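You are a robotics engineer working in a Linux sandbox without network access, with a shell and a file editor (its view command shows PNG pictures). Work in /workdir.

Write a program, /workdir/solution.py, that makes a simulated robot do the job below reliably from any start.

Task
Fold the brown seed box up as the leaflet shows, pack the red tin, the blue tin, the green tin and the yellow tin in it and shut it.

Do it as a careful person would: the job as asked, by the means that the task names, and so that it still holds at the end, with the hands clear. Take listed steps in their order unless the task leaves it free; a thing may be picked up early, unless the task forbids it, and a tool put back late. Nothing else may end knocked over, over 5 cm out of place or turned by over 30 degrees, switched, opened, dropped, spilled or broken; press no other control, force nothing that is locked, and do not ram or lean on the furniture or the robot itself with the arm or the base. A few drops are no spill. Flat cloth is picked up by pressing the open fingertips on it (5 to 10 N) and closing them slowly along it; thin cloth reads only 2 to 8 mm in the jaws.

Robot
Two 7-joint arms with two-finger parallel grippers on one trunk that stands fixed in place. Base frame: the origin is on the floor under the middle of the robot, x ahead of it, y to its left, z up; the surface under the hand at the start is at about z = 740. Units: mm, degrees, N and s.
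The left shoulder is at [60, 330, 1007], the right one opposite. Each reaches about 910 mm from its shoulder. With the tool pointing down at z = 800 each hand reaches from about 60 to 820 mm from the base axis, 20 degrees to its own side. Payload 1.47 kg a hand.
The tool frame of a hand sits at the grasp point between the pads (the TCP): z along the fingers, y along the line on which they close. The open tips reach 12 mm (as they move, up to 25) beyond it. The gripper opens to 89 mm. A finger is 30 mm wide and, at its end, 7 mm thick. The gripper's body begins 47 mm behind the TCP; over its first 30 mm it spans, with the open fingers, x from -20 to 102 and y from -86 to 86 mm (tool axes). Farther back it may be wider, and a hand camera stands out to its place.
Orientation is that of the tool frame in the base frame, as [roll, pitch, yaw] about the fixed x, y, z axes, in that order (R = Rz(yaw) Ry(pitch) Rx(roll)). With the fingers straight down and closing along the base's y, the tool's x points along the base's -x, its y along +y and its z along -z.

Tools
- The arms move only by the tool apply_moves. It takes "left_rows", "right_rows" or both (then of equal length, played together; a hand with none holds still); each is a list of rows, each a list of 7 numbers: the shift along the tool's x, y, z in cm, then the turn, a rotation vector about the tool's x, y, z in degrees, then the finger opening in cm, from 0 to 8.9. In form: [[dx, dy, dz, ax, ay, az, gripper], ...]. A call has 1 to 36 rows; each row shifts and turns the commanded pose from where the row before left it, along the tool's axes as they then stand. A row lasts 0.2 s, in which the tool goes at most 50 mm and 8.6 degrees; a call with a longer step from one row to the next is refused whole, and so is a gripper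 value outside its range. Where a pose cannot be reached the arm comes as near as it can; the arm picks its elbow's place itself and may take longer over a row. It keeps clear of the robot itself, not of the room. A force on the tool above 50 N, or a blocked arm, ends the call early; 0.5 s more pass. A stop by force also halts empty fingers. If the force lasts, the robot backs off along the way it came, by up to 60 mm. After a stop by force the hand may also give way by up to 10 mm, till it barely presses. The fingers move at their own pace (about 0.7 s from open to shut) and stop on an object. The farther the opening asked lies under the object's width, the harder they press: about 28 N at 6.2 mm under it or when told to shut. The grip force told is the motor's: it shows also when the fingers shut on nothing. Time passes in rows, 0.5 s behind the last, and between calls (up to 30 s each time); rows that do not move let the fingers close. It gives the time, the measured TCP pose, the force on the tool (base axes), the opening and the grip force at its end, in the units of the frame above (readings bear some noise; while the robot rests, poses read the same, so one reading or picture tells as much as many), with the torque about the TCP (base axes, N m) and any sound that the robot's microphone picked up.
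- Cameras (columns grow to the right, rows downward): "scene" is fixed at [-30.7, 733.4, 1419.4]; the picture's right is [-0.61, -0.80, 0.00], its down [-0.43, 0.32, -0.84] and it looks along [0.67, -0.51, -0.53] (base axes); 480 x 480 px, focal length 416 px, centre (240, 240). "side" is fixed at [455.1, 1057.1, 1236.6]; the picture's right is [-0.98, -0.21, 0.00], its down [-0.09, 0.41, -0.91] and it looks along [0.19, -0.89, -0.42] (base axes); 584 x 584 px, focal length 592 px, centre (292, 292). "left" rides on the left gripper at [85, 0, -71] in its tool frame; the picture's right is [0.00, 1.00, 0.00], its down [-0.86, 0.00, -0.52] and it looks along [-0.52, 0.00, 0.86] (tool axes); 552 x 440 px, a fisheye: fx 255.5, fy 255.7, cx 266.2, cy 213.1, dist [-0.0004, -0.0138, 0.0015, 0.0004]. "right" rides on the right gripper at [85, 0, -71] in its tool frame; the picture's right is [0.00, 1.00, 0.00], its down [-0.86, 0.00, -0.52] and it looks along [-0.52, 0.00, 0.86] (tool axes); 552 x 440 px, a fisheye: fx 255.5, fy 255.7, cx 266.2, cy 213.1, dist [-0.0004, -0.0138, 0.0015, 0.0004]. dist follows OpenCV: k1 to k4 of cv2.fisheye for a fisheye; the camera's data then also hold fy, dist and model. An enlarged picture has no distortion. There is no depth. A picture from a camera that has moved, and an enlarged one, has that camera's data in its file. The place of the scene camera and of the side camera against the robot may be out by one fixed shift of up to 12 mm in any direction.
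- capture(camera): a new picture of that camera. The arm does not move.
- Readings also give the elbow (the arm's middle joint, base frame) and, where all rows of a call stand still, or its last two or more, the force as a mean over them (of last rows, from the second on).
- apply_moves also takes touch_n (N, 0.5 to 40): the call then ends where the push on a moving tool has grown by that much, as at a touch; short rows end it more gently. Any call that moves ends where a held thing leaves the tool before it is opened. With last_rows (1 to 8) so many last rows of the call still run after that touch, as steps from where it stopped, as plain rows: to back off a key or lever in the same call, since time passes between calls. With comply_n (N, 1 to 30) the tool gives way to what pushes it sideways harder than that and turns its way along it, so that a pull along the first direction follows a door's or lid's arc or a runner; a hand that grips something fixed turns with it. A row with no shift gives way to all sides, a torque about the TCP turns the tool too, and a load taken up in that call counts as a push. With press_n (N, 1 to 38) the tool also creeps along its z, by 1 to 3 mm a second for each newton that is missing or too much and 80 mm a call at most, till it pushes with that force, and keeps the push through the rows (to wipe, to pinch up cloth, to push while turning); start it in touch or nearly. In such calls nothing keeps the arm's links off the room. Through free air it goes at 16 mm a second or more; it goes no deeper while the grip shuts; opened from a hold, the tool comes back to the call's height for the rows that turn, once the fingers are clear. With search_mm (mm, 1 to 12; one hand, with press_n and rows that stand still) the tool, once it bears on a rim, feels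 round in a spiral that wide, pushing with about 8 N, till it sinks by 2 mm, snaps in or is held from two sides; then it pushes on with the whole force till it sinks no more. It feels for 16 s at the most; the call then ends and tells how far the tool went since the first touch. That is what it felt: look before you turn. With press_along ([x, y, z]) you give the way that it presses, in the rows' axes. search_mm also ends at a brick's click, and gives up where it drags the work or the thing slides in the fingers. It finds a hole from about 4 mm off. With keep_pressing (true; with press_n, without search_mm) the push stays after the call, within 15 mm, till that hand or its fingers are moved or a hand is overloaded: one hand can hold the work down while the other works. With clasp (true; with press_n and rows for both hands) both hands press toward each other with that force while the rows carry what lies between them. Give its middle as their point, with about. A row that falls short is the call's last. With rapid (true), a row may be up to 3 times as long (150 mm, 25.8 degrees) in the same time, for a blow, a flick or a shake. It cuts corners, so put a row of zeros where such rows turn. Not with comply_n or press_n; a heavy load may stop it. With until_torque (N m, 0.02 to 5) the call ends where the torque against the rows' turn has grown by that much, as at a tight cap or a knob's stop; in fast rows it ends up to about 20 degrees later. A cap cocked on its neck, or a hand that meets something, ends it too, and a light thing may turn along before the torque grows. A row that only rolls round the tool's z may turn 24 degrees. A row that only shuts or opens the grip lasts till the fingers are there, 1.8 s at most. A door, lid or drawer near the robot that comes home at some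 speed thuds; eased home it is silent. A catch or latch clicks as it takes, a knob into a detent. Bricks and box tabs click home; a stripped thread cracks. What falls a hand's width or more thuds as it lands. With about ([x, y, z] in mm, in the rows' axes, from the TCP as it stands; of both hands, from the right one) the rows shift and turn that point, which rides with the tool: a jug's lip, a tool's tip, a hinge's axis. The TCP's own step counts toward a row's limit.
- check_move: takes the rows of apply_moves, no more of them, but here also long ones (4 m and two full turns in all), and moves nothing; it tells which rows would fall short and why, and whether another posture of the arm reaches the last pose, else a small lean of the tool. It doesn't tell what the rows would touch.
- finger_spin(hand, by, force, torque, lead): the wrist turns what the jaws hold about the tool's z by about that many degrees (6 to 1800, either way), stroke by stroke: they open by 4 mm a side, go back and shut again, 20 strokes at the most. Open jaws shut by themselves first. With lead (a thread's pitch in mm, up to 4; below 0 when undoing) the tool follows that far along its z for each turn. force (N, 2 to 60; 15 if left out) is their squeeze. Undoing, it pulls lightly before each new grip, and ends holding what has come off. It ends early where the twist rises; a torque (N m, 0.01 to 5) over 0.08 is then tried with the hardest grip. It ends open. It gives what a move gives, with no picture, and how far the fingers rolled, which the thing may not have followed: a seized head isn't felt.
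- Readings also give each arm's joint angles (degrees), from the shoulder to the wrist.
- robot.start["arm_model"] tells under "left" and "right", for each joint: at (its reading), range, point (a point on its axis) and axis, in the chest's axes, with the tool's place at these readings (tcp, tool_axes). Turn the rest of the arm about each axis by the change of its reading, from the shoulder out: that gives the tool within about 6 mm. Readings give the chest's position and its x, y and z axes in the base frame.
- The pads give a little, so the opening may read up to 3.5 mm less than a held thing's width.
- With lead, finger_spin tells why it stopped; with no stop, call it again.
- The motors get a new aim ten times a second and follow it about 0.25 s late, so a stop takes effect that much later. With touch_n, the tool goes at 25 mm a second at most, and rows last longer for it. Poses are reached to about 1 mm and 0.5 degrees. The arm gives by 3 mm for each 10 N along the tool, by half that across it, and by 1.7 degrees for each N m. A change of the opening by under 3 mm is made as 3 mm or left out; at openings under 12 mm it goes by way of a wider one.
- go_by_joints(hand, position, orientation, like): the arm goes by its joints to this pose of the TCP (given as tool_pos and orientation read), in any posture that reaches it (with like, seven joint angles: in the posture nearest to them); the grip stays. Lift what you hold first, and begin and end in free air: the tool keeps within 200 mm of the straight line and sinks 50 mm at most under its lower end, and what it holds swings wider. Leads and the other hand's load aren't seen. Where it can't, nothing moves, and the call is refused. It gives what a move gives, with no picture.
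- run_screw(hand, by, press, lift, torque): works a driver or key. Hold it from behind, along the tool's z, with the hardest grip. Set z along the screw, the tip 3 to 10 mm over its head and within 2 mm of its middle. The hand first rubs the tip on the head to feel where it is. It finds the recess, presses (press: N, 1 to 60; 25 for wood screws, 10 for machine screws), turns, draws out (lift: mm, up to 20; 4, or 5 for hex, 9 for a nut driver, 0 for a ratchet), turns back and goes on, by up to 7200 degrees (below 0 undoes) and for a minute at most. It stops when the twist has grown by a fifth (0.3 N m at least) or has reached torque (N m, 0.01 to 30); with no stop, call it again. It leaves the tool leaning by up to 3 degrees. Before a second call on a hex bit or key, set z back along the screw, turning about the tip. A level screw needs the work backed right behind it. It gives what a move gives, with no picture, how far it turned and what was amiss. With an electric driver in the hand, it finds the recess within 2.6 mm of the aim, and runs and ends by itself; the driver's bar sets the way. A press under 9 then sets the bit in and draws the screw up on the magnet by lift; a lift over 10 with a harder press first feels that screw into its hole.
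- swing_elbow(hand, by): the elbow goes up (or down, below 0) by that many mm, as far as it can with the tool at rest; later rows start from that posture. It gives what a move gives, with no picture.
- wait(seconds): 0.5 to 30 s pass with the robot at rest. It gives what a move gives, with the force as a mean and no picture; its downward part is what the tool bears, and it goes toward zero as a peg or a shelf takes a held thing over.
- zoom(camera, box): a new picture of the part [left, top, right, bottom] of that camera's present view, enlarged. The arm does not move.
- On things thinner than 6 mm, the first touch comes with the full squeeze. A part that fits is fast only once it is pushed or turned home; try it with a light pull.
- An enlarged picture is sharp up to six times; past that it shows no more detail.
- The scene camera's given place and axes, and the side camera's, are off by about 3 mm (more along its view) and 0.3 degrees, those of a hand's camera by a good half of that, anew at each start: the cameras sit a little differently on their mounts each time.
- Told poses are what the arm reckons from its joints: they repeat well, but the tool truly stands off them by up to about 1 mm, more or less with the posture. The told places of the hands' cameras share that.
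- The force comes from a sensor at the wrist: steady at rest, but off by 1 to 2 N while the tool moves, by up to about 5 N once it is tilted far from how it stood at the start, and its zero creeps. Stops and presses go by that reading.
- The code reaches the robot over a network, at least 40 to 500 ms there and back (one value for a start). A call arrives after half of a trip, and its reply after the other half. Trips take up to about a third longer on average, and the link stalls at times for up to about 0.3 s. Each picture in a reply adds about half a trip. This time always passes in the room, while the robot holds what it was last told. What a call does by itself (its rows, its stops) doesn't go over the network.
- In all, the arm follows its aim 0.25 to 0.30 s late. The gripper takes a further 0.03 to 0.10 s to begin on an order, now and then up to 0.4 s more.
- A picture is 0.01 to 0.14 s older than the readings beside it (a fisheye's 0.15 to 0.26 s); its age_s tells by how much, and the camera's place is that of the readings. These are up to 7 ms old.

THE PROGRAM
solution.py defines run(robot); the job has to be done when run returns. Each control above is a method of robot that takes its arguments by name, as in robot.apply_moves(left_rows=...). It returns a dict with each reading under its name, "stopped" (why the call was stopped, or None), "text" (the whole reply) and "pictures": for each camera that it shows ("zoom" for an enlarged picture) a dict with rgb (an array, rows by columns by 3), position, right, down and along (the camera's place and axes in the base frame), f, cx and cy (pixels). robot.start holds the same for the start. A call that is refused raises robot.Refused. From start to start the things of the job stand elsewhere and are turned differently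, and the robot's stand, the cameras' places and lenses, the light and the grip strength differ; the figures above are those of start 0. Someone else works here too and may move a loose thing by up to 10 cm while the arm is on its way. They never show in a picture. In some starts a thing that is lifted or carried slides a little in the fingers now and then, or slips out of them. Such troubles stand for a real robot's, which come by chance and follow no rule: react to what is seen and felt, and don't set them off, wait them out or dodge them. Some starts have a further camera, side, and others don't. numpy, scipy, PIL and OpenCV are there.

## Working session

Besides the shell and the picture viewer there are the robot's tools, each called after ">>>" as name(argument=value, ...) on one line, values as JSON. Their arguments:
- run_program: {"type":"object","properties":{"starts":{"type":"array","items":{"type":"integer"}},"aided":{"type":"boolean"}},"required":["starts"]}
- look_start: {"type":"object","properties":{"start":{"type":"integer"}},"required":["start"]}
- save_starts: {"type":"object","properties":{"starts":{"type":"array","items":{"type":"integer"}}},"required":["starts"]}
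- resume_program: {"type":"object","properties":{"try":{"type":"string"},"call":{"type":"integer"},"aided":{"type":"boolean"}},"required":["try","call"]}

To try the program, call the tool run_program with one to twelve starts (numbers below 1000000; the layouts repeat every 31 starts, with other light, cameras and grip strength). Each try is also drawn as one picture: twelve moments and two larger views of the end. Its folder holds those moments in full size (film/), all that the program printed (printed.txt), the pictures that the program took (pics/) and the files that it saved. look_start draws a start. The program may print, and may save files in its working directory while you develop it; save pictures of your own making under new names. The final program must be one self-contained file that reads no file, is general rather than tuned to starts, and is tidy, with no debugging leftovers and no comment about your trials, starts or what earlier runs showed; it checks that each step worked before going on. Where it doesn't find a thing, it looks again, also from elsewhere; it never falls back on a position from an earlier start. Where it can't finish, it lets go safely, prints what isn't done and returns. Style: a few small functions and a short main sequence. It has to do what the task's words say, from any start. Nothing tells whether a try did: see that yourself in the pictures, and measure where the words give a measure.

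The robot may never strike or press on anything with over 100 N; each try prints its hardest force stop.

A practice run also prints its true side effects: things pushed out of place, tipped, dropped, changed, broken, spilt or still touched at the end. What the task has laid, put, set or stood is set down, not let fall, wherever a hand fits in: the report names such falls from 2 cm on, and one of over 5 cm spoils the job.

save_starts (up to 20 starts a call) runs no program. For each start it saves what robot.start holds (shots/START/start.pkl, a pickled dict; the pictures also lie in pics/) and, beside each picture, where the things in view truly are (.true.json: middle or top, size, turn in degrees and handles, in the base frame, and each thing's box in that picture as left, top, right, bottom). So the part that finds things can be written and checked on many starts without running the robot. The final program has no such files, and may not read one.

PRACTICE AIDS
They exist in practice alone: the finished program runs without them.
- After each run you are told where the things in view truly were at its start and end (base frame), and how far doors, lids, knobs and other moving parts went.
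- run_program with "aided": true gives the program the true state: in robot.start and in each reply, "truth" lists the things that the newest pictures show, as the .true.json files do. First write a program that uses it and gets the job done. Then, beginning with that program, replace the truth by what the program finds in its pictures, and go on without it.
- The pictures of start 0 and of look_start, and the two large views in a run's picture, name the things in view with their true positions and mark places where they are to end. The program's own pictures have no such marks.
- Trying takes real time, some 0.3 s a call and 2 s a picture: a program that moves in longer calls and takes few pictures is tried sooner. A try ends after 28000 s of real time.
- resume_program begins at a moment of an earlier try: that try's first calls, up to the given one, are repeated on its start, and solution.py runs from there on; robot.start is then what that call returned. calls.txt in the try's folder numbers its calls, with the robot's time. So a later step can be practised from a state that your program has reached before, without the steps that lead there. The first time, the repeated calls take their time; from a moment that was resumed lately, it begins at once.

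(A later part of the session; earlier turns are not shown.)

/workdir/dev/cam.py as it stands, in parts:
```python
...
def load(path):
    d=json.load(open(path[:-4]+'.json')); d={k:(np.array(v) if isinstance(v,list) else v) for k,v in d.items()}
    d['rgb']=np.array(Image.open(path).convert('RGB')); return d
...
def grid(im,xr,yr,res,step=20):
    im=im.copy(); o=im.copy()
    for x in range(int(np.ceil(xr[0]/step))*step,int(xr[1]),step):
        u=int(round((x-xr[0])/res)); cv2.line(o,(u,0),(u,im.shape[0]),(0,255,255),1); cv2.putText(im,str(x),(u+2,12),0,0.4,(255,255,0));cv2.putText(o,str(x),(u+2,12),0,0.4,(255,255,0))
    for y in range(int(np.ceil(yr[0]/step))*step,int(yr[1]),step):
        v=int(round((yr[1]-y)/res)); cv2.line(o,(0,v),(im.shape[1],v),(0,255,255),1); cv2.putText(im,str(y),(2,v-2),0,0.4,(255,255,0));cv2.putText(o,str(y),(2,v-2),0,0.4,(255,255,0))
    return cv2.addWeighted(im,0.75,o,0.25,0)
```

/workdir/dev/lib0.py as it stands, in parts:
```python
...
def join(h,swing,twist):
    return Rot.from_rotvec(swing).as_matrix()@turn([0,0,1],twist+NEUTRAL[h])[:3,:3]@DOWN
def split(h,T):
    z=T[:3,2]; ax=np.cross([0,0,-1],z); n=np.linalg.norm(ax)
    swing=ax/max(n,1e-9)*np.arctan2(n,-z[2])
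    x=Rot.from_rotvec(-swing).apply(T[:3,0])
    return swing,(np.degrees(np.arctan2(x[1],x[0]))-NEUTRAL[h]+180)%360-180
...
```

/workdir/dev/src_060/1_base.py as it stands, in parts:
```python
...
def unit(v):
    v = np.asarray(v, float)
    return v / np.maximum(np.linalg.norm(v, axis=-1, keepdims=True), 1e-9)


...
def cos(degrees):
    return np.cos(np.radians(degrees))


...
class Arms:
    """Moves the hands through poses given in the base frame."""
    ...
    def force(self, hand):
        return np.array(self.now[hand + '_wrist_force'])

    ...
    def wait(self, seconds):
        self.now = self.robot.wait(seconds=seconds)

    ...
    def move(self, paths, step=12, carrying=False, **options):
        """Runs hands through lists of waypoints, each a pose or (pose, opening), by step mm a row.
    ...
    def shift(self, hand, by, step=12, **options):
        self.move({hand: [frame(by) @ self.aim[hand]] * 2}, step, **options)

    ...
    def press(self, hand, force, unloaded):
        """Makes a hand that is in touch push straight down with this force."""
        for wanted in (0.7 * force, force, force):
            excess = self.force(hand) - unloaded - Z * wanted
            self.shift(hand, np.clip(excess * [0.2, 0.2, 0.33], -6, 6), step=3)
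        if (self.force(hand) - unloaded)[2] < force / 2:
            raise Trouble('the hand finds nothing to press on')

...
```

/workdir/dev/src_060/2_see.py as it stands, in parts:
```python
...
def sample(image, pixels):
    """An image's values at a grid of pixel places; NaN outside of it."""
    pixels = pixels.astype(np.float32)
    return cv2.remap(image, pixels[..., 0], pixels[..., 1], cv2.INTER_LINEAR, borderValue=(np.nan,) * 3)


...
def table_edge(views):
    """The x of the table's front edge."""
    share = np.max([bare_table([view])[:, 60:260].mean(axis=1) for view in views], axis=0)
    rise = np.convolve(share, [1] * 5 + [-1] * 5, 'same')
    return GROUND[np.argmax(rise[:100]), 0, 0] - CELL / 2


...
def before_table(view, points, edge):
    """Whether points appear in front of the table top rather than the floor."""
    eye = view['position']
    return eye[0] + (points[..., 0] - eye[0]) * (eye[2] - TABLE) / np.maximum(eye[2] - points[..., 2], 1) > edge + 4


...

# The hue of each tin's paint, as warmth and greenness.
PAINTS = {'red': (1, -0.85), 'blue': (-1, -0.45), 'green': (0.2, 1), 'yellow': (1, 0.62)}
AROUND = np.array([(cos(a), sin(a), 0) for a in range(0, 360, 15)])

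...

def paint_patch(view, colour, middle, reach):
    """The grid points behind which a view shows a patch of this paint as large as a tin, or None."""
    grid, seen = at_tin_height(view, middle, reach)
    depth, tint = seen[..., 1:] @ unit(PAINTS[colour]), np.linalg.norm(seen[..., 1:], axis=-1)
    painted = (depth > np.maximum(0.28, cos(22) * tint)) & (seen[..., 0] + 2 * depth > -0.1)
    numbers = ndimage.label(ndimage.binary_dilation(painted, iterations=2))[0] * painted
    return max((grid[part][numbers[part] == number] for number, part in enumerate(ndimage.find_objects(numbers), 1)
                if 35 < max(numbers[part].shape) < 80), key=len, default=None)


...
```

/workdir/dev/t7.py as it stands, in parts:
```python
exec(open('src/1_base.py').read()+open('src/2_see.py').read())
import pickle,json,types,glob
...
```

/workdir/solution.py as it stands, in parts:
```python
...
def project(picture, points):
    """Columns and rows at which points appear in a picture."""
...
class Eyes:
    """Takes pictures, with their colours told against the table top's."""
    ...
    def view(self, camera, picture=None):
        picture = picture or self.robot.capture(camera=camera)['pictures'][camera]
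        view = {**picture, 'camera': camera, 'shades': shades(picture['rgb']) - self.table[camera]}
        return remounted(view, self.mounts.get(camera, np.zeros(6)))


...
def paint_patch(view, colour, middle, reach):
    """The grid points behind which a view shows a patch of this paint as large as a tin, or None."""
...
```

View /workdir/view/p142.png

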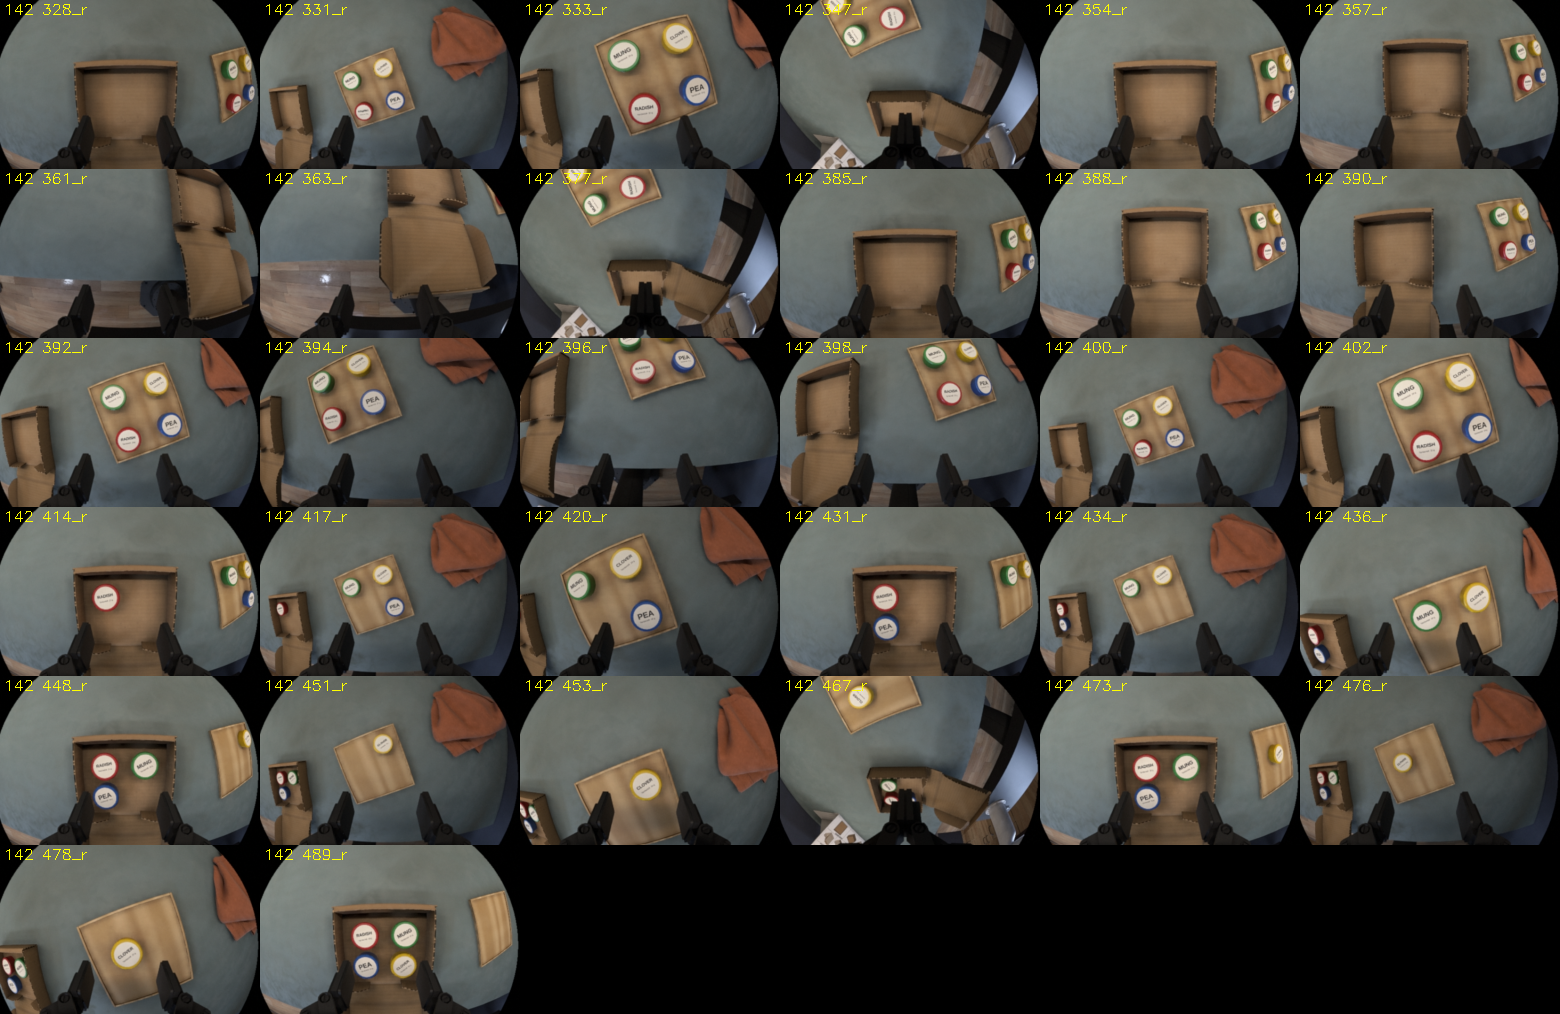

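View /workdir/view/p151.png

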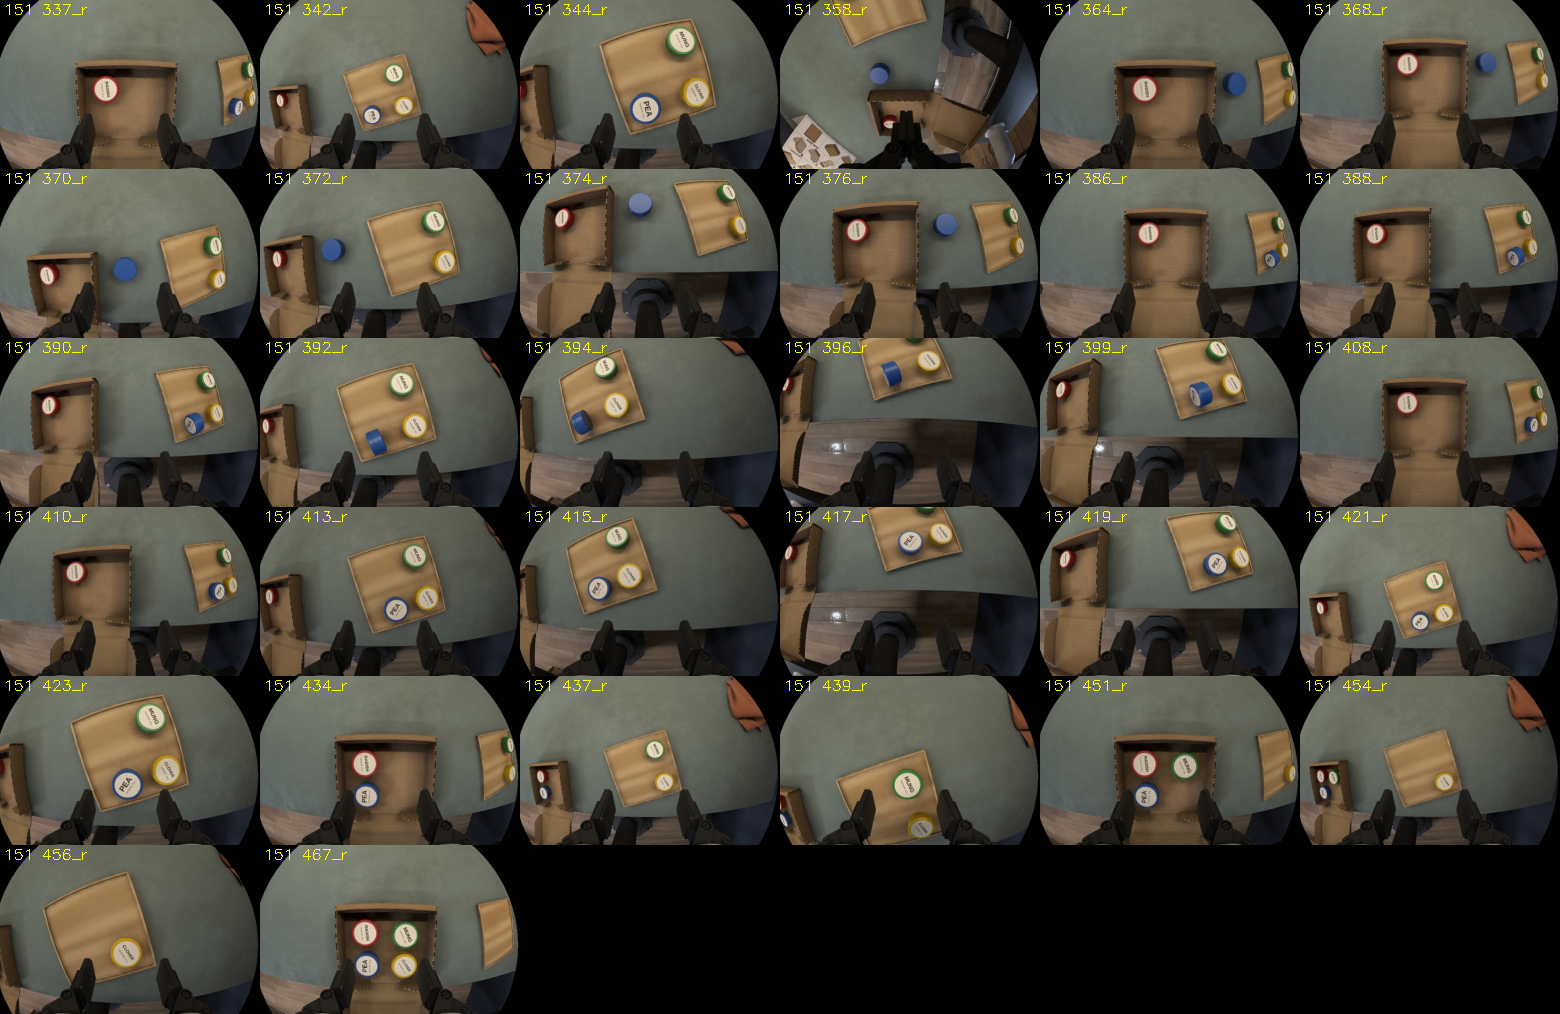

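View /workdir/view/p141.png

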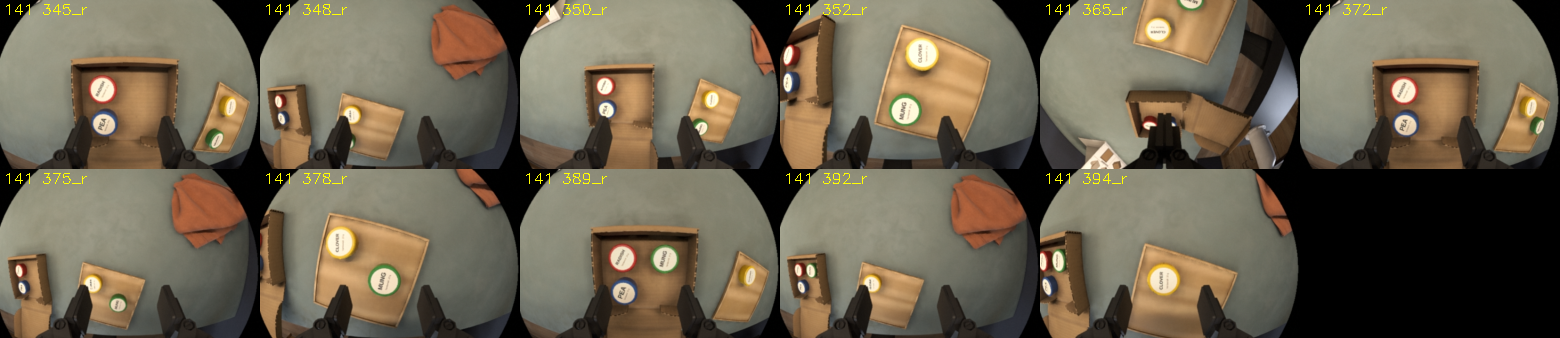

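```bash
cd /workdir && cat runs/060_start142/pics/357_right.json | cut -c1-600; cat > /tmp/t.py <<'E'
import sys,json,numpy as np,cv2
sys.path.insert(0,'/workdir')
import solution as S
from PIL import Image
def pic(run,name):
    d=json.load(open(f'runs/{run}/pics/{name}.json'))
    d={k:(np.array(v) if isinstance(v,list) else v) for k,v in d.items()}
    d['rgb']=np.array(Image.open(f'runs/{run}/pics/{name}.png').convert('RGB')); return d
class R: pass
run='060_start142'
r=R(); r.start={'pictures':{c:pic(run,'000_'+c) for c in ('left','right','scene')}}
E=S.Eyes(r)
ims=[]
for name in ('357_right','388_right'):
    v=E.view('right',pic(run,name))
    im=v['rgb'].copy()
    for mid in ([535,170,740],[540,172,740],[545,172,740]):
        p=S.paint_patch(v,'red',np.array(mid,float),220)
        print(name,mid,None if p is None else (len(p),p.mean(0).round(),p.min(0),p.max(0)))
        if p is not None:
            for x,y in S.project(v,p).astype(int): im[y,x]=(0,255,0)
    ims.append(im)
row2=[pic(run,n)['rgb'] for n in ('260_left','276_left')]
Image.fromarray(np.vstack([np.hstack(ims),np.hstack(row2)])).save('view/fp.png')
E
python3 /tmp/t.py
```

```text
{"position": [542.7, 172.9, 1004.9], "right": [-0.0027, -1.0, -0.0004], "down": [-0.9807, 0.0026, 0.1958], "along": [-0.1958, 0.0008, -0.9807], "f": 255.5, "cx": 266.2, "cy": 213.1, "fy": 255.7, "dist": [-0.0004, -0.0138, 0.0015, 0.0004], "model": "fisheye", "age_s": 0.228}
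357_right [535, 170, 740] None
357_right [540, 172, 740] (177, array([357., 374., 770.]), array([354., 357., 770.]), array([360., 392., 770.]))
357_right [545, 172, 740] (177, array([357., 374., 770.]), array([354., 357., 770.]), array([360., 392., 770.]))
388_right [535, 170, 740] None
388_right [540, 172, 740] None
388_right [545, 172, 740] None
```

View /workdir/view/fp.png

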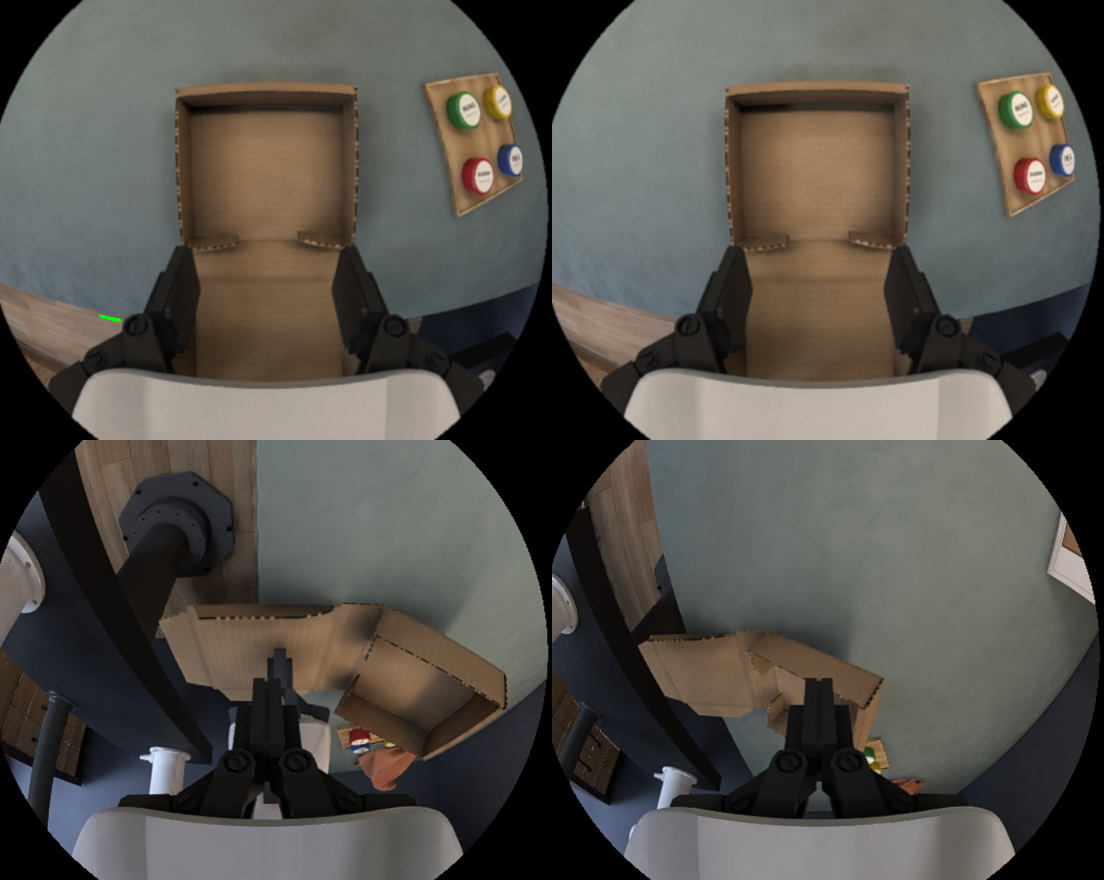

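```bash
cd /workdir && cat > dev/fp.py <<'E'
import sys,json,glob,types,numpy as np,cv2
from PIL import Image
S=types.ModuleType('S'); exec(''.join(open(f'{sys.argv[1]}/{n}').read() for n in ('1_base.py','2_see.py','3_job.py')),S.__dict__)
import inspect
withedge='edge' in inspect.signature(S.paint_patch).parameters
def pic(run,name):
    d=json.load(open(f'{run}/pics/{name}.json'))
    d={k:(np.array(v) if isinstance(v,list) else v) for k,v in d.items()}
    d['rgb']=np.array(Image.open(f'{run}/pics/{name}.png').convert('RGB')); return d
T={141:[(429,-125),(510,-148),(452,-44),(533,-68)],142:[(543,-95),(573,-174),(622,-66),(651,-144)],143:[(576,-93),(493,-100),(583,-177),(500,-184)],
144:[(511,-155),(434,-190),(545,-232),(469,-266)],146:[(547,-204),(607,-145),(488,-143),(549,-85)],147:[(597,-99),(518,-129),(626,-178),(547,-207)],
148:[(642,-146),(724,-128),(624,-64),(706,-45)],149:[(440,-237),(524,-234),(438,-153),(522,-151)],150:[(461,-109),(540,-136),(488,-29),(568,-57)],
151:[(611,-92),(531,-118),(636,-172),(556,-198)],152:[(644,-185),(647,-101),(561,-182),(563,-99)],154:[(572,-153),(513,-93),(512,-212),(453,-152)]}
END=[(574,206),(516,206),(574,138),(516,138)]
good=bad=0; dims=[]
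for st,tins in T.items():
    run=f'runs/060_start{st}'
    r=types.SimpleNamespace(start={'pictures':{c:pic(run,'000_'+c) for c in ('left','right','scene')}})
    E=S.Eyes(r); names=[f.split('/')[-1][:-4] for f in sorted(glob.glob(run+'/pics/*t.png'))]
    edge=S.table_edge([E.view(n[4:],pic(run,n)) for n in names[4:6]])
    for n in names:
        if 'right' not in n or int(n[:3])<295: continue
        v=E.view('right',pic(run,n))
        if v['right'][1]>-0.95: continue
        mid=np.array([*v['position'][:2],740])
        for i,c in enumerate(S.PLACES):
            p=S.paint_patch(v,c,mid,220,*([edge] if withedge else []))
            if p is None: continue
            m=p.mean(0)[:2]; d=min(np.linalg.norm(m-tins[i]),np.linalg.norm(m-END[i]))
            if d<40 or (st,c) in ((151,'blue'),(141,'green'),(142,'yellow')) and d<160: good+=1; dims.append((len(p),np.ptp(p,axis=0)[:2].min()))
            else: bad+=1; print(st,n,c,'edge',edge,'at',m.round(),'n',len(p),'size',np.ptp(p,axis=0)[:2])
print('good',good,'bad',bad,np.percentile(dims,[0,2,5,10,50],axis=0).round().tolist())
E
python3 dev/fp.py src 2>&1 | tail -40
cat > solution.py <<'E'
def run(robot):
    def show(r):
        print({k: r[k] for k in ('left_tool_pos', 'left_orientation', 'left_wrist_force', 'left_joint angles', 'right_tool_pos')})
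    show(robot.start)
    print(robot.start['text'][:600])
    show(robot.wait(seconds=1))
E
```

```text
148 340_right red edge 386.0 at [ 710. -127.] n 77 size [40. 49.]
149 328_right red edge 338.0 at [ 545. -227.] n 93 size [35. 51.]
149 330_right red edge 338.0 at [ 548. -240.] n 36 size [13. 35.]
149 346_right red edge 338.0 at [ 347. -170.] n 244 size [16. 50.]
149 358_right yellow edge 338.0 at [570. 137.] n 181 size [48. 49.]
150 340_right red edge 386.0 at [ 387. -150.] n 906 size [39. 48.]
150 351_right red edge 386.0 at [399. 372.] n 1159 size [38. 56.]
150 355_right red edge 386.0 at [ 563. -145.] n 61 size [23. 40.]
150 357_right red edge 386.0 at [403.  70.] n 921 size [36. 44.]
150 369_right red edge 386.0 at [399. 372.] n 1142 size [40. 54.]
150 377_right red edge 386.0 at [392. 308.] n 1304 size [38. 56.]
150 391_right red edge 386.0 at [399. 372.] n 1058 size [36. 51.]
150 397_right red edge 386.0 at [573. 160.] n 237 size [38.  9.]
150 408_right red edge 386.0 at [399. 372.] n 1093 size [37. 52.]
151 342_right red edge 442.0 at [ 533. -136.] n 45 size [51. 21.]
151 344_right red edge 442.0 at [ 436. -149.] n 530 size [25. 67.]
151 364_right blue edge 442.0 at [580.  42.] n 1953 size [44. 54.]
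151 368_right blue edge 442.0 at [577.  41.] n 1942 size [46. 52.]
151 372_right red edge 442.0 at [ 417. -128.] n 307 size [13. 48.]
151 376_right blue edge 442.0 at [576.  37.] n 1749 size [45. 48.]
151 392_right red edge 442.0 at [ 413. -188.] n 868 size [51. 71.]
151 394_right red edge 442.0 at [354. -56.] n 625 size [28. 46.]
151 396_right red edge 442.0 at [279.  39.] n 1347 size [43. 63.]
151 399_right red edge 442.0 at [ 335. -103.] n 1310 size [59. 64.]
151 413_right red edge 442.0 at [431.  55.] n 963 size [37. 77.]
151 417_right red edge 442.0 at [ 298. -145.] n 780 size [30. 62.]
151 419_right red edge 442.0 at [341. -85.] n 1331 size [58. 57.]
151 421_right red edge 442.0 at [ 415. -186.] n 424 size [24. 49.]
151 423_right red edge 442.0 at [ 432. -152.] n 561 size [28. 54.]
151 451_right yellow edge 442.0 at [564. 137.] n 163 size [47. 48.]
151 454_right red edge 442.0 at [433.  57.] n 705 size [30. 38.]
151 456_right red edge 442.0 at [442.  -0.] n 1469 size [48. 71.]
152 317_right yellow edge 390.0 at [ 588. -184.] n 235 size [30. 44.]
152 350_right red edge 390.0 at [ 735. -395.] n 377 size [60.  9.]
152 362_right yellow edge 390.0 at [563. 136.] n 197 size [48. 48.]
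154 342_right red edge 338.0 at [505. -90.] n 107 size [54. 51.]
154 344_right red edge 338.0 at [ 692. -309.] n 731 size [67. 14.]
154 372_right yellow edge 338.0 at [564. 135.] n 217 size [49. 50.]
154 378_right red edge 338.0 at [ 653. -343.] n 1879 size [64. 65.]
good 475 bad 76 [[108.0, 3.0], [237.0, 18.0], [360.0, 22.0], [485.0, 36.0], [759.0, 46.0]]
```

>>> resume_program(try="060_start142", call=226)

```text
start 142: the program ran to its end; ended at 474 s after 1 calls; force stops 0; side effects: swap box lid is still touched; picture: runs/061_start142/film.png
truly, at the start (base frame, mm): brown seed box middle [543.0, 171.0, 741.0], turned -94.0 degrees; tin middle [543.0, -95.0, 758.0], turned -81.0 degrees; brown seed box inside top [545.0, 171.0, 743.0], turned -94.0 degrees; tin middle [573.0, -174.0, 758.0], turned -72.0 degrees; tin middle [622.0, -66.0, 758.0], turned -63.0 degrees; tin middle [651.0, -144.0, 758.0], turned -54.0 degrees; tin board middle [597.0, -120.0, 745.0], turned -69.0 degrees; brown seed box front wall middle [445.0, 179.0, 741.0], turned to -0.0 degrees (shut 90.0, open 0.0); brown seed box wall top middle [420.0, 180.0, 741.0], turned to -0.0 degrees (shut 90.0, open 0.0); brown seed box inner wall middle [396.0, 182.0, 741.0], turned to 0.0 degrees (shut 90.0, open 0.0); brown seed box right front ear middle [435.0, 76.0, 741.0], turned to -0.0 degrees (shut 90.0, open 0.0); brown seed box left front ear middle [451.0, 281.0, 741.0], turned to -0.0 degrees (shut 90.0, open 0.0); brown seed box right side middle [535.0, 68.0, 741.0], turned to 0.0 degrees (shut 90.0, open 0.0); brown seed box left side middle [551.0, 274.0, 741.0], turned to 0.0 degrees (shut 90.0, open 0.0); brown seed box right back ear middle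 [632.0, 61.0, 741.0], turned to 0.0 degrees (shut 90.0, open 0.0); brown seed box back wall middle [641.0, 163.0, 741.0], turned to -0.0 degrees (shut 90.0, open 0.0)
truly, at the end (base frame, mm): brown seed box middle [523.0, 171.0, 783.0], turned 90.0 degrees; tin middle [543.0, -95.0, 758.0], turned -81.0 degrees; brown seed box inside top [521.0, 171.0, 783.0], turned 90.0 degrees; tin middle [573.0, -174.0, 758.0], turned -72.0 degrees; tin middle [622.0, -66.0, 758.0], turned -63.0 degrees; tin middle [651.0, -144.0, 758.0], turned -54.0 degrees; brown seed box lid middle [344.0, 170.0, 741.0], turned to -0.0 degrees (shut 90.0, open 0.0); brown seed box back wall middle [437.0, 171.0, 741.0], turned to 32.8 degrees (shut 90.0, open 0.0); brown seed box left lid wing middle [342.0, 77.0, 742.0], turned to 1.5 degrees (shut 90.0, open 0.0); brown seed box right lid wing middle [341.0, 255.0, 756.0], turned to 63.4 degrees (shut 90.0, open 0.0); brown seed box lid flap middle [256.0, 170.0, 741.0], turned to -0.0 degrees (shut 90.0, open 0.0); brown seed box left back ear middle [453.0, 114.0, 762.0], turned to 96.4 degrees (shut 90.0, open 0.0); brown seed box right back ear middle [451.0, 227.0, 762.0], turned to 92.6 degrees (shut 90.0, open 0.0); brown seed box left side middle [512.0, 90.0, 801.0], turned to 91.8 degrees (shut 90.0, open 0.0); brown seed box right side middle [511.0, 252.0, 801.0], turned to 91.0 degrees (shut 90.0, open 0.0); brown seed box left front ear middle [574.0, 117.0, 840.0], turned to 89.6 degrees (shut 90.0, open 0.0)
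truly, parts that move: brown seed box front wall turns from 90 (shut) to 0 (open) degrees: -0 at the start, -1 to 90.6 on the way, 89.4 at the end; brown seed box wall top turns from 90 (shut) to 0 (open) degrees: -0 at the start, -0 to 86.1 on the way, 83.7 at the end; brown seed box inner wall turns from 90 (shut) to 0 (open) degrees: 0 at the start, 0 to 109.4 on the way, 95.3 at the end; brown seed box right front ear turns from 90 (shut) to 0 (open) degrees: -0 at the start, -72.2 to 154.5 on the way, 89.6 at the end; brown seed box left front ear turns from 90 (shut) to 0 (open) degrees: -0 at the start, -73.1 to 154.9 on the way, 89.6 at the end; brown seed box right side turns from 90 (shut) to 0 (open) degrees: 0 at the start, 0 to 158.6 on the way, 91 at the end; brown seed box left side turns from 90 (shut) to 0 (open) degrees: 0 at the start, 0 to 158.9 on the way, 91.8 at the end; brown seed box right back ear turns from 90 (shut) to 0 (open) degrees: 0 at the start, -72.1 to 160.9 on the way, 92.6 at the end
{'left_tool_pos': [356.4, 160.2, 770.2], 'left_orientation': [-179.6, 24.8, 90.1], 'left_wrist_force': [-5.7, 3.2, 18.2], 'left_joint angles': [111.9, -12.2, -90.1, 159.5, 43.8, 16.1, 69.0], 'right_tool_pos': [403.4, 59.8, 888.2]}
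time: 472.2
left_tool_pos: [356.4, 160.2, 770.2]
left_orientation: [-179.6, 24.8, 90.1]
left_wrist_force: [-5.7, 3.2, 18.2]
left_torque: [0.3, 0.29, -0.01]
left_width: 0.0
left_gripper_force: 22.1
left_joint angles: [111.9, -12.2, -90.1, 159.5, 43.8, 16.1, 69.0]
left_elbow: [132.1, 367.9, 1293.0]
right_tool_pos: [403.4, 59.8, 888.2]
right_orientation: [180.0, 25.2, -90.0]
right_wrist_force: [-0.1, 0.4, -0.7]
right_torque: [-0.03, -0.04, 0.0]
right_width: 0.0
right_gripper_force: 22.8
right_joint angles: [78.3, 7.8, -34.5, 128.5, 42.1, 33.9, 101.5]
right_elbow: [106.0, -254.9, 1291.0]
left join
{'left_tool_pos': [356.4, 160.2, 770.2], 'left_orientation': [-179.6, 24.8, 90.1], 'left_wrist_force': [-6.1, 3.0, 18.3], 'left_joint angles': [111.9, -12.2, -90.2, 159.5, 43.8, 16.1, 69.0], 'right_tool_pos': [403.4, 59.8, 888.1]}
```

```bash
cd /workdir && cp dev/solution_060.py solution.py
```

```text
(no output)
```

```bash
cd /workdir
cat src/1_base.py > solution.py; cat >> solution.py <<'E'

def run(robot):
    arms = Arms(robot)
    print(robot.start.get('arm_model', {}).get('left', {}) if 0 else '')
    for dz in (1.4, -2, -0.3):
        arms.shift('left', np.array([-1.0, 0.5, dz]), step=3)
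        t = arms.now['text']
        print(arms.now['left_tool_pos'], arms.force('left'), arms.now['left_joint angles'], [l for l in t.split('\n') if 'reach' in l or 'short' in l])
E
python3 - <<'E'
import re
s=open('/workdir/dev/fp.py').read()
s=s.replace("good=bad=0; dims=[]","good=bad=0; dims=[]; crops=[]; DG={c:[] for c in S.PLACES}")
s=s.replace("if d<40 or (st,c) in ((151,'blue'),(141,'green'),(142,'yellow')) and d<160: good+=1; dims.append((len(p),np.ptp(p,axis=0)[:2].min()))",
"sh=S.sample(v['shades'],S.project(v,p)[None])[0]; dep=sh[:,1:]@S.unit(S.PAINTS[c]); hue=np.degrees(np.arctan2(sh[:,2],sh[:,1])); st_=(np.median(dep).round(2),np.median(hue).round())\n            if d<40 or (st,c) in ((151,'blue'),(141,'green'),(142,'yellow')) and d<180 and len(p)>250: good+=1; dims.append((len(p),np.ptp(p,axis=0)[:2].min())); DG[c].append(st_)")
s=s.replace("else: bad+=1; print(st,n,c,'edge',edge,'at',m.round(),'n',len(p),'size',np.ptp(p,axis=0)[:2])",
"""else:
                bad+=1
                if S.before_table(v,p.mean(0),edge) or withedge:
                    print(st,n,c,'at',m.round(),'n',len(p),'size',np.ptp(p,axis=0)[:2],*st_)
                    im=v['rgb'].copy(); px=S.project(v,p).astype(int)
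                    for x,y in px[::3]: im[y,x]=(255,0,255)
                    x,y=px.mean(0).astype(int); crops.append(np.pad(im,((70,70),(70,70),(0,0)))[y:y+140,x:x+140])""")
s+="""
for c in DG: print(c,np.percentile(DG[c],[0,5,50,95,100],axis=0).round(2).T.tolist())
if crops:
    crops+=[crops[0]*0]*(-len(crops)%8); Image.fromarray(np.vstack([np.hstack(crops[i:i+8]) for i in range(0,len(crops),8)])).save('view/fp2.png')
"""
open('/workdir/dev/fp.py','w').write(s)
E
python3 dev/fp.py src | tail -45
```

```text
142 448_right yellow at [567. 139.] n 215 size [48. 50.] 0.52 31.0
142 451_right red at [ 750. -333.] n 279 size [45. 54.] 0.78 -19.0
142 453_right red at [ 759. -325.] n 832 size [73. 77.] 0.76 -19.0
142 473_right yellow at [566. 140.] n 223 size [48. 49.] 0.52 29.0
142 476_right red at [ 751. -333.] n 252 size [36. 44.] 0.78 -19.0
143 330_right red at [ 763. -303.] n 769 size [66. 20.] 0.67 -22.0
143 330_right yellow at [ 588. -173.] n 317 size [50. 56.] 0.59 29.0
143 345_right red at [ 505. -121.] n 27 size [35.  7.] 0.31 -23.0
143 363_right red at [ 797. -375.] n 331 size [32. 42.] 0.7 -21.0
143 375_right yellow at [562. 138.] n 187 size [47. 48.] 0.51 28.0
144 311_right red at [604. 123.] n 71 size [ 3. 58.] 0.32 -21.0
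144 314_right yellow at [ 551. -229.] n 366 size [53. 53.] 0.55 29.0
144 331_right yellow at [ 551. -228.] n 356 size [52. 53.] 0.54 30.0
144 349_right yellow at [ 550. -228.] n 365 size [52. 54.] 0.53 29.0
144 363_right yellow at [567. 135.] n 202 size [48. 49.] 0.52 27.0
144 368_right yellow at [566. 136.] n 289 size [49. 50.] 0.53 29.0
144 370_right red at [ 837. -474.] n 504 size [50. 62.] 0.7 -20.0
146 302_right yellow at [560. -43.] n 412 size [39. 13.] 1.74 30.0
146 330_right yellow at [555. -45.] n 515 size [41. 16.] 1.9 32.0
146 347_right yellow at [555. -44.] n 465 size [40. 15.] 1.85 32.0
146 352_right red at [ 694. -336.] n 1369 size [54. 60.] 0.72 -22.0
146 364_right yellow at [554. -43.] n 450 size [39. 14.] 1.82 31.0
146 369_right red at [ 730. -298.] n 425 size [49. 12.] 0.67 -21.0
147 344_right red at [ 709. -324.] n 1385 size [65. 49.] 0.73 -21.0
147 373_right yellow at [563. 140.] n 191 size [48. 49.] 0.5 30.0
148 340_right red at [ 710. -127.] n 77 size [40. 49.] 0.3 -27.0
149 328_right red at [ 545. -227.] n 93 size [35. 51.] 0.32 -26.0
149 330_right red at [ 548. -240.] n 36 size [13. 35.] 0.34 -31.0
149 358_right yellow at [570. 137.] n 181 size [48. 49.] 0.52 29.0
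150 355_right red at [ 563. -145.] n 61 size [23. 40.] 0.32 -26.0
150 397_right red at [573. 160.] n 237 size [38.  9.] 1.6 -31.0
151 342_right red at [ 533. -136.] n 45 size [51. 21.] 0.31 -25.0
151 451_right yellow at [564. 137.] n 163 size [47. 48.] 0.47 29.0
152 317_right yellow at [ 588. -184.] n 235 size [30. 44.] 0.78 42.0
152 350_right red at [ 735. -395.] n 377 size [60.  9.] 0.63 -21.0
152 362_right yellow at [563. 136.] n 197 size [48. 48.] 0.52 29.0
154 342_right red at [505. -90.] n 107 size [54. 51.] 0.3 -25.0
154 344_right red at [ 692. -309.] n 731 size [67. 14.] 0.68 -22.0
154 372_right yellow at [564. 135.] n 217 size [49. 50.] 0.5 28.0
154 378_right red at [ 653. -343.] n 1879 size [64. 65.] 0.76 -22.0
good 469 bad 82 [[108.0, 3.0], [287.0, 18.0], [439.0, 23.0], [495.0, 37.0], [768.0, 46.0]]
red [[0.41, 0.82, 1.1, 1.26, 1.59], [-47.0, -44.0, -42.0, -38.0, -20.0]]
blue [[0.41, 0.47, 0.65, 0.92, 0.98], [-170.0, -165.7, -155.0, -143.0, -142.0]]
green [[0.53, 0.55, 0.83, 1.08, 1.1], [70.0, 72.9, 80.0, 86.0, 89.0]]
yellow [[0.53, 0.78, 1.06, 1.69, 2.03], [20.0, 20.55, 27.0, 32.0, 34.0]]
```

>>> resume_program(try="060_start142", call=226)

```text
start 142: the program ran to its end; ended at 475 s after 3 calls; force stops 0; side effects: swap box lid is still touched; picture: runs/062_start142/film.png
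truly, at the start (base frame, mm): brown seed box middle [543.0, 171.0, 741.0], turned -94.0 degrees; tin middle [543.0, -95.0, 758.0], turned -81.0 degrees; brown seed box inside top [545.0, 171.0, 743.0], turned -94.0 degrees; tin middle [573.0, -174.0, 758.0], turned -72.0 degrees; tin middle [622.0, -66.0, 758.0], turned -63.0 degrees; tin middle [651.0, -144.0, 758.0], turned -54.0 degrees; tin board middle [597.0, -120.0, 745.0], turned -69.0 degrees; brown seed box front wall middle [445.0, 179.0, 741.0], turned to -0.0 degrees (shut 90.0, open 0.0); brown seed box wall top middle [420.0, 180.0, 741.0], turned to -0.0 degrees (shut 90.0, open 0.0); brown seed box inner wall middle [396.0, 182.0, 741.0], turned to 0.0 degrees (shut 90.0, open 0.0); brown seed box right front ear middle [435.0, 76.0, 741.0], turned to -0.0 degrees (shut 90.0, open 0.0); brown seed box left front ear middle [451.0, 281.0, 741.0], turned to -0.0 degrees (shut 90.0, open 0.0); brown seed box right side middle [535.0, 68.0, 741.0], turned to 0.0 degrees (shut 90.0, open 0.0); brown seed box left side middle [551.0, 274.0, 741.0], turned to 0.0 degrees (shut 90.0, open 0.0); brown seed box right back ear middle [632.0, 61.0, 741.0], turned to 0.0 degrees (shut 90.0, open 0.0); brown seed box back wall middle [641.0, 163.0, 741.0], turned to -0.0 degrees (shut 90.0, open 0.0)
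truly, at the end (base frame, mm): brown seed box middle [523.0, 171.0, 783.0], turned 90.0 degrees; tin middle [543.0, -95.0, 758.0], turned -81.0 degrees; brown seed box inside top [521.0, 171.0, 783.0], turned 90.0 degrees; tin middle [573.0, -174.0, 758.0], turned -72.0 degrees; tin middle [622.0, -66.0, 758.0], turned -63.0 degrees; tin middle [651.0, -144.0, 758.0], turned -54.0 degrees; brown seed box lid middle [344.0, 170.0, 741.0], turned to -0.0 degrees (shut 90.0, open 0.0); brown seed box back wall middle [437.0, 171.0, 741.0], turned to 32.8 degrees (shut 90.0, open 0.0); brown seed box left lid wing middle [342.0, 77.0, 742.0], turned to 1.5 degrees (shut 90.0, open 0.0); brown seed box right lid wing middle [341.0, 255.0, 756.0], turned to 63.4 degrees (shut 90.0, open 0.0); brown seed box lid flap middle [256.0, 170.0, 741.0], turned to -0.0 degrees (shut 90.0, open 0.0); brown seed box left back ear middle [453.0, 114.0, 762.0], turned to 96.4 degrees (shut 90.0, open 0.0); brown seed box right back ear middle [451.0, 227.0, 762.0], turned to 92.6 degrees (shut 90.0, open 0.0); brown seed box left side middle [512.0, 90.0, 801.0], turned to 91.8 degrees (shut 90.0, open 0.0); brown seed box right side middle [511.0, 252.0, 801.0], turned to 91.0 degrees (shut 90.0, open 0.0); brown seed box wall top middle [562.0, 171.0, 859.0], turned to 83.7 degrees (shut 90.0, open 0.0)
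truly, parts that move: brown seed box front wall turns from 90 (shut) to 0 (open) degrees: -0 at the start, -0 to -0 on the way, -0 at the end; brown seed box wall top turns from 90 (shut) to 0 (open) degrees: -0 at the start, -0 to 83.7 on the way, 83.7 at the end; brown seed box inner wall turns from 90 (shut) to 0 (open) degrees: 0 at the start, 0 to 0 on the way, 0 at the end; brown seed box right front ear turns from 90 (shut) to 0 (open) degrees: -0 at the start, -0 to -0 on the way, -0 at the end; brown seed box left front ear turns from 90 (shut) to 0 (open) degrees: -0 at the start, -0 to -0 on the way, -0 at the end; brown seed box right side turns from 90 (shut) to 0 (open) degrees: 0 at the start, 0 to 91 on the way, 91 at the end; brown seed box left side turns from 90 (shut) to 0 (open) degrees: 0 at the start, 0 to 91.8 on the way, 91.8 at the end; brown seed box right back ear turns from 90 (shut) to 0 (open) degrees: 0 at the start, 0 to 92.6 on the way, 92.6 at the end

[356.3, 160.2, 770.5] [-2.   1.3  9.1] [111.1, -12.4, -89.3, 159.7, 44.0, 15.6, 68.8] []
[356.3, 160.2, 770.3] [-3.9  1.4 17.2] [111.5, -12.4, -89.7, 159.7, 44.0, 15.7, 68.7] []
[356.2, 160.3, 770.3] [-1.2 -0.1 15.3] [111.1, -12.7, -89.3, 159.9, 44.2, 15.2, 68.4] []
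```

```bash
cd /workdir && cp dev/solution_060.py solution.py
```

```text
(no output)
```

View /workdir/view/fp2.png

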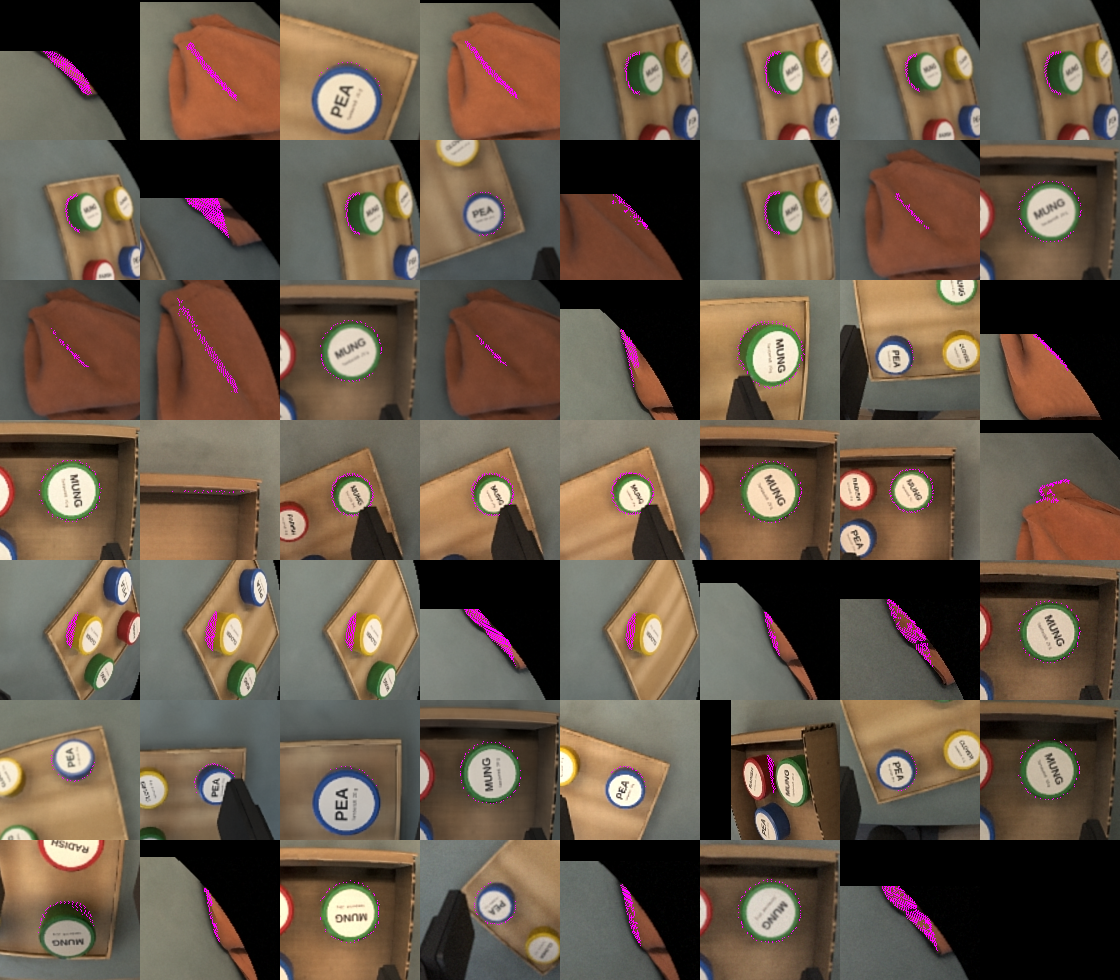

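```bash
cd /workdir && python3 - <<'E'
def sub(p,a,b):
    s=open(p).read(); assert s.count(a)==1,(p,a); open(p,'w').write(s.replace(a,b))
sub('src/2_see.py',"""# The hue of each tin's paint, as warmth and greenness.
PAINTS = {'red': (1, -0.85), 'blue': (-1, -0.45), 'green': (0.2, 1), 'yellow': (1, 0.62)}
""","""# The tint of each tin's paint, as warmth and greenness.
PAINTS = {'red': (0.84, -0.71), 'blue': (-0.59, -0.27), 'green': (0.16, 0.8), 'yellow': (0.94, 0.58)}
""")
sub('src/2_see.py',"""def paint_patch(view""","""def is_paint(tint, colour):
    return tint @ unit(PAINTS[colour]) > max(0.6 * np.linalg.norm(PAINTS[colour]), cos(15) * np.linalg.norm(tint))


def paint_patch(view""")
sub('src/2_see.py',"""    return max((grid[part][numbers[part] == number] for number, part in enumerate(ndimage.find_objects(numbers), 1)
                if 35 < max(numbers[part].shape) < 80), key=len, default=None)
""","""    patches = [numbers == number for number, part in enumerate(ndimage.find_objects(numbers), 1)
               if 35 < max(numbers[part].shape) < 80 and min(numbers[part].shape) > 12]
    return max((grid[patch] for patch in patches if is_paint(np.median(seen[patch], axis=0)[1:], colour)),
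               key=len, default=None)
""")
sub('src/1_base.py',"""        for wanted in (0.7 * force, force, force):
            excess = self.force(hand) - unloaded - Z * wanted
            self.shift(hand, np.clip(excess * [0.2, 0.2, 0.33], -6, 6), step=3)
""","""        for wanted in (0.7 * force, force, force, force):
            excess = self.force(hand) - unloaded - Z * wanted
            self.shift(hand, np.clip(0.21 * excess, -5, 5), step=3)
""")
sub('dev/fp.py',"if S.before_table(v,p.mean(0),edge) or withedge:","if True:")
E
python3 dev/fp.py src | tail -25
cat src/1_base.py > solution.py; cat >> solution.py <<'E'

def run(robot):
    arms = Arms(robot); shift = arms.shift
    def logged(hand, by, **k):
        shift(hand, by, **k); print(np.round(by, 1), arms.force(hand))
    arms.shift = logged
    start = arms.aim['left']
    print('old')
    for wanted in (14, 20, 20):
        arms.shift('left', np.clip((arms.force('left') + 0.7 * Z - Z * wanted) * [0.2, 0.2, 0.33], -6, 6), step=3)
    arms.move({'left': [start] * 2}, step=3)
    print('new', arms.force('left'))
    arms.press('left', 20, -0.7 * Z)
E
```

```text
146 302_right yellow at [560. -43.] n 413 size [39. 13.] 1.74 30.0
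146 330_right yellow at [555. -45.] n 515 size [41. 16.] 1.9 32.0
146 347_right yellow at [554. -44.] n 467 size [40. 15.] 1.85 32.0
146 364_right yellow at [554. -43.] n 451 size [39. 14.] 1.82 31.0
152 317_right yellow at [ 588. -184.] n 233 size [30. 44.] 0.78 42.0
good 472 bad 5 [[154.0, 14.0], [332.0, 19.0], [445.0, 24.0], [500.0, 38.0], [774.0, 46.0]]
red [[0.77, 0.84, 1.1, 1.29, 1.6], [-47.0, -44.65, -42.0, -38.0, -32.0]]
blue [[0.41, 0.47, 0.65, 0.91, 0.98], [-170.0, -165.7, -155.0, -143.0, -142.0]]
green [[0.53, 0.55, 0.83, 1.08, 1.1], [70.0, 72.9, 80.0, 86.0, 89.0]]
yellow [[0.74, 0.78, 1.06, 1.69, 2.03], [20.0, 20.5, 27.0, 32.0, 34.0]]
```

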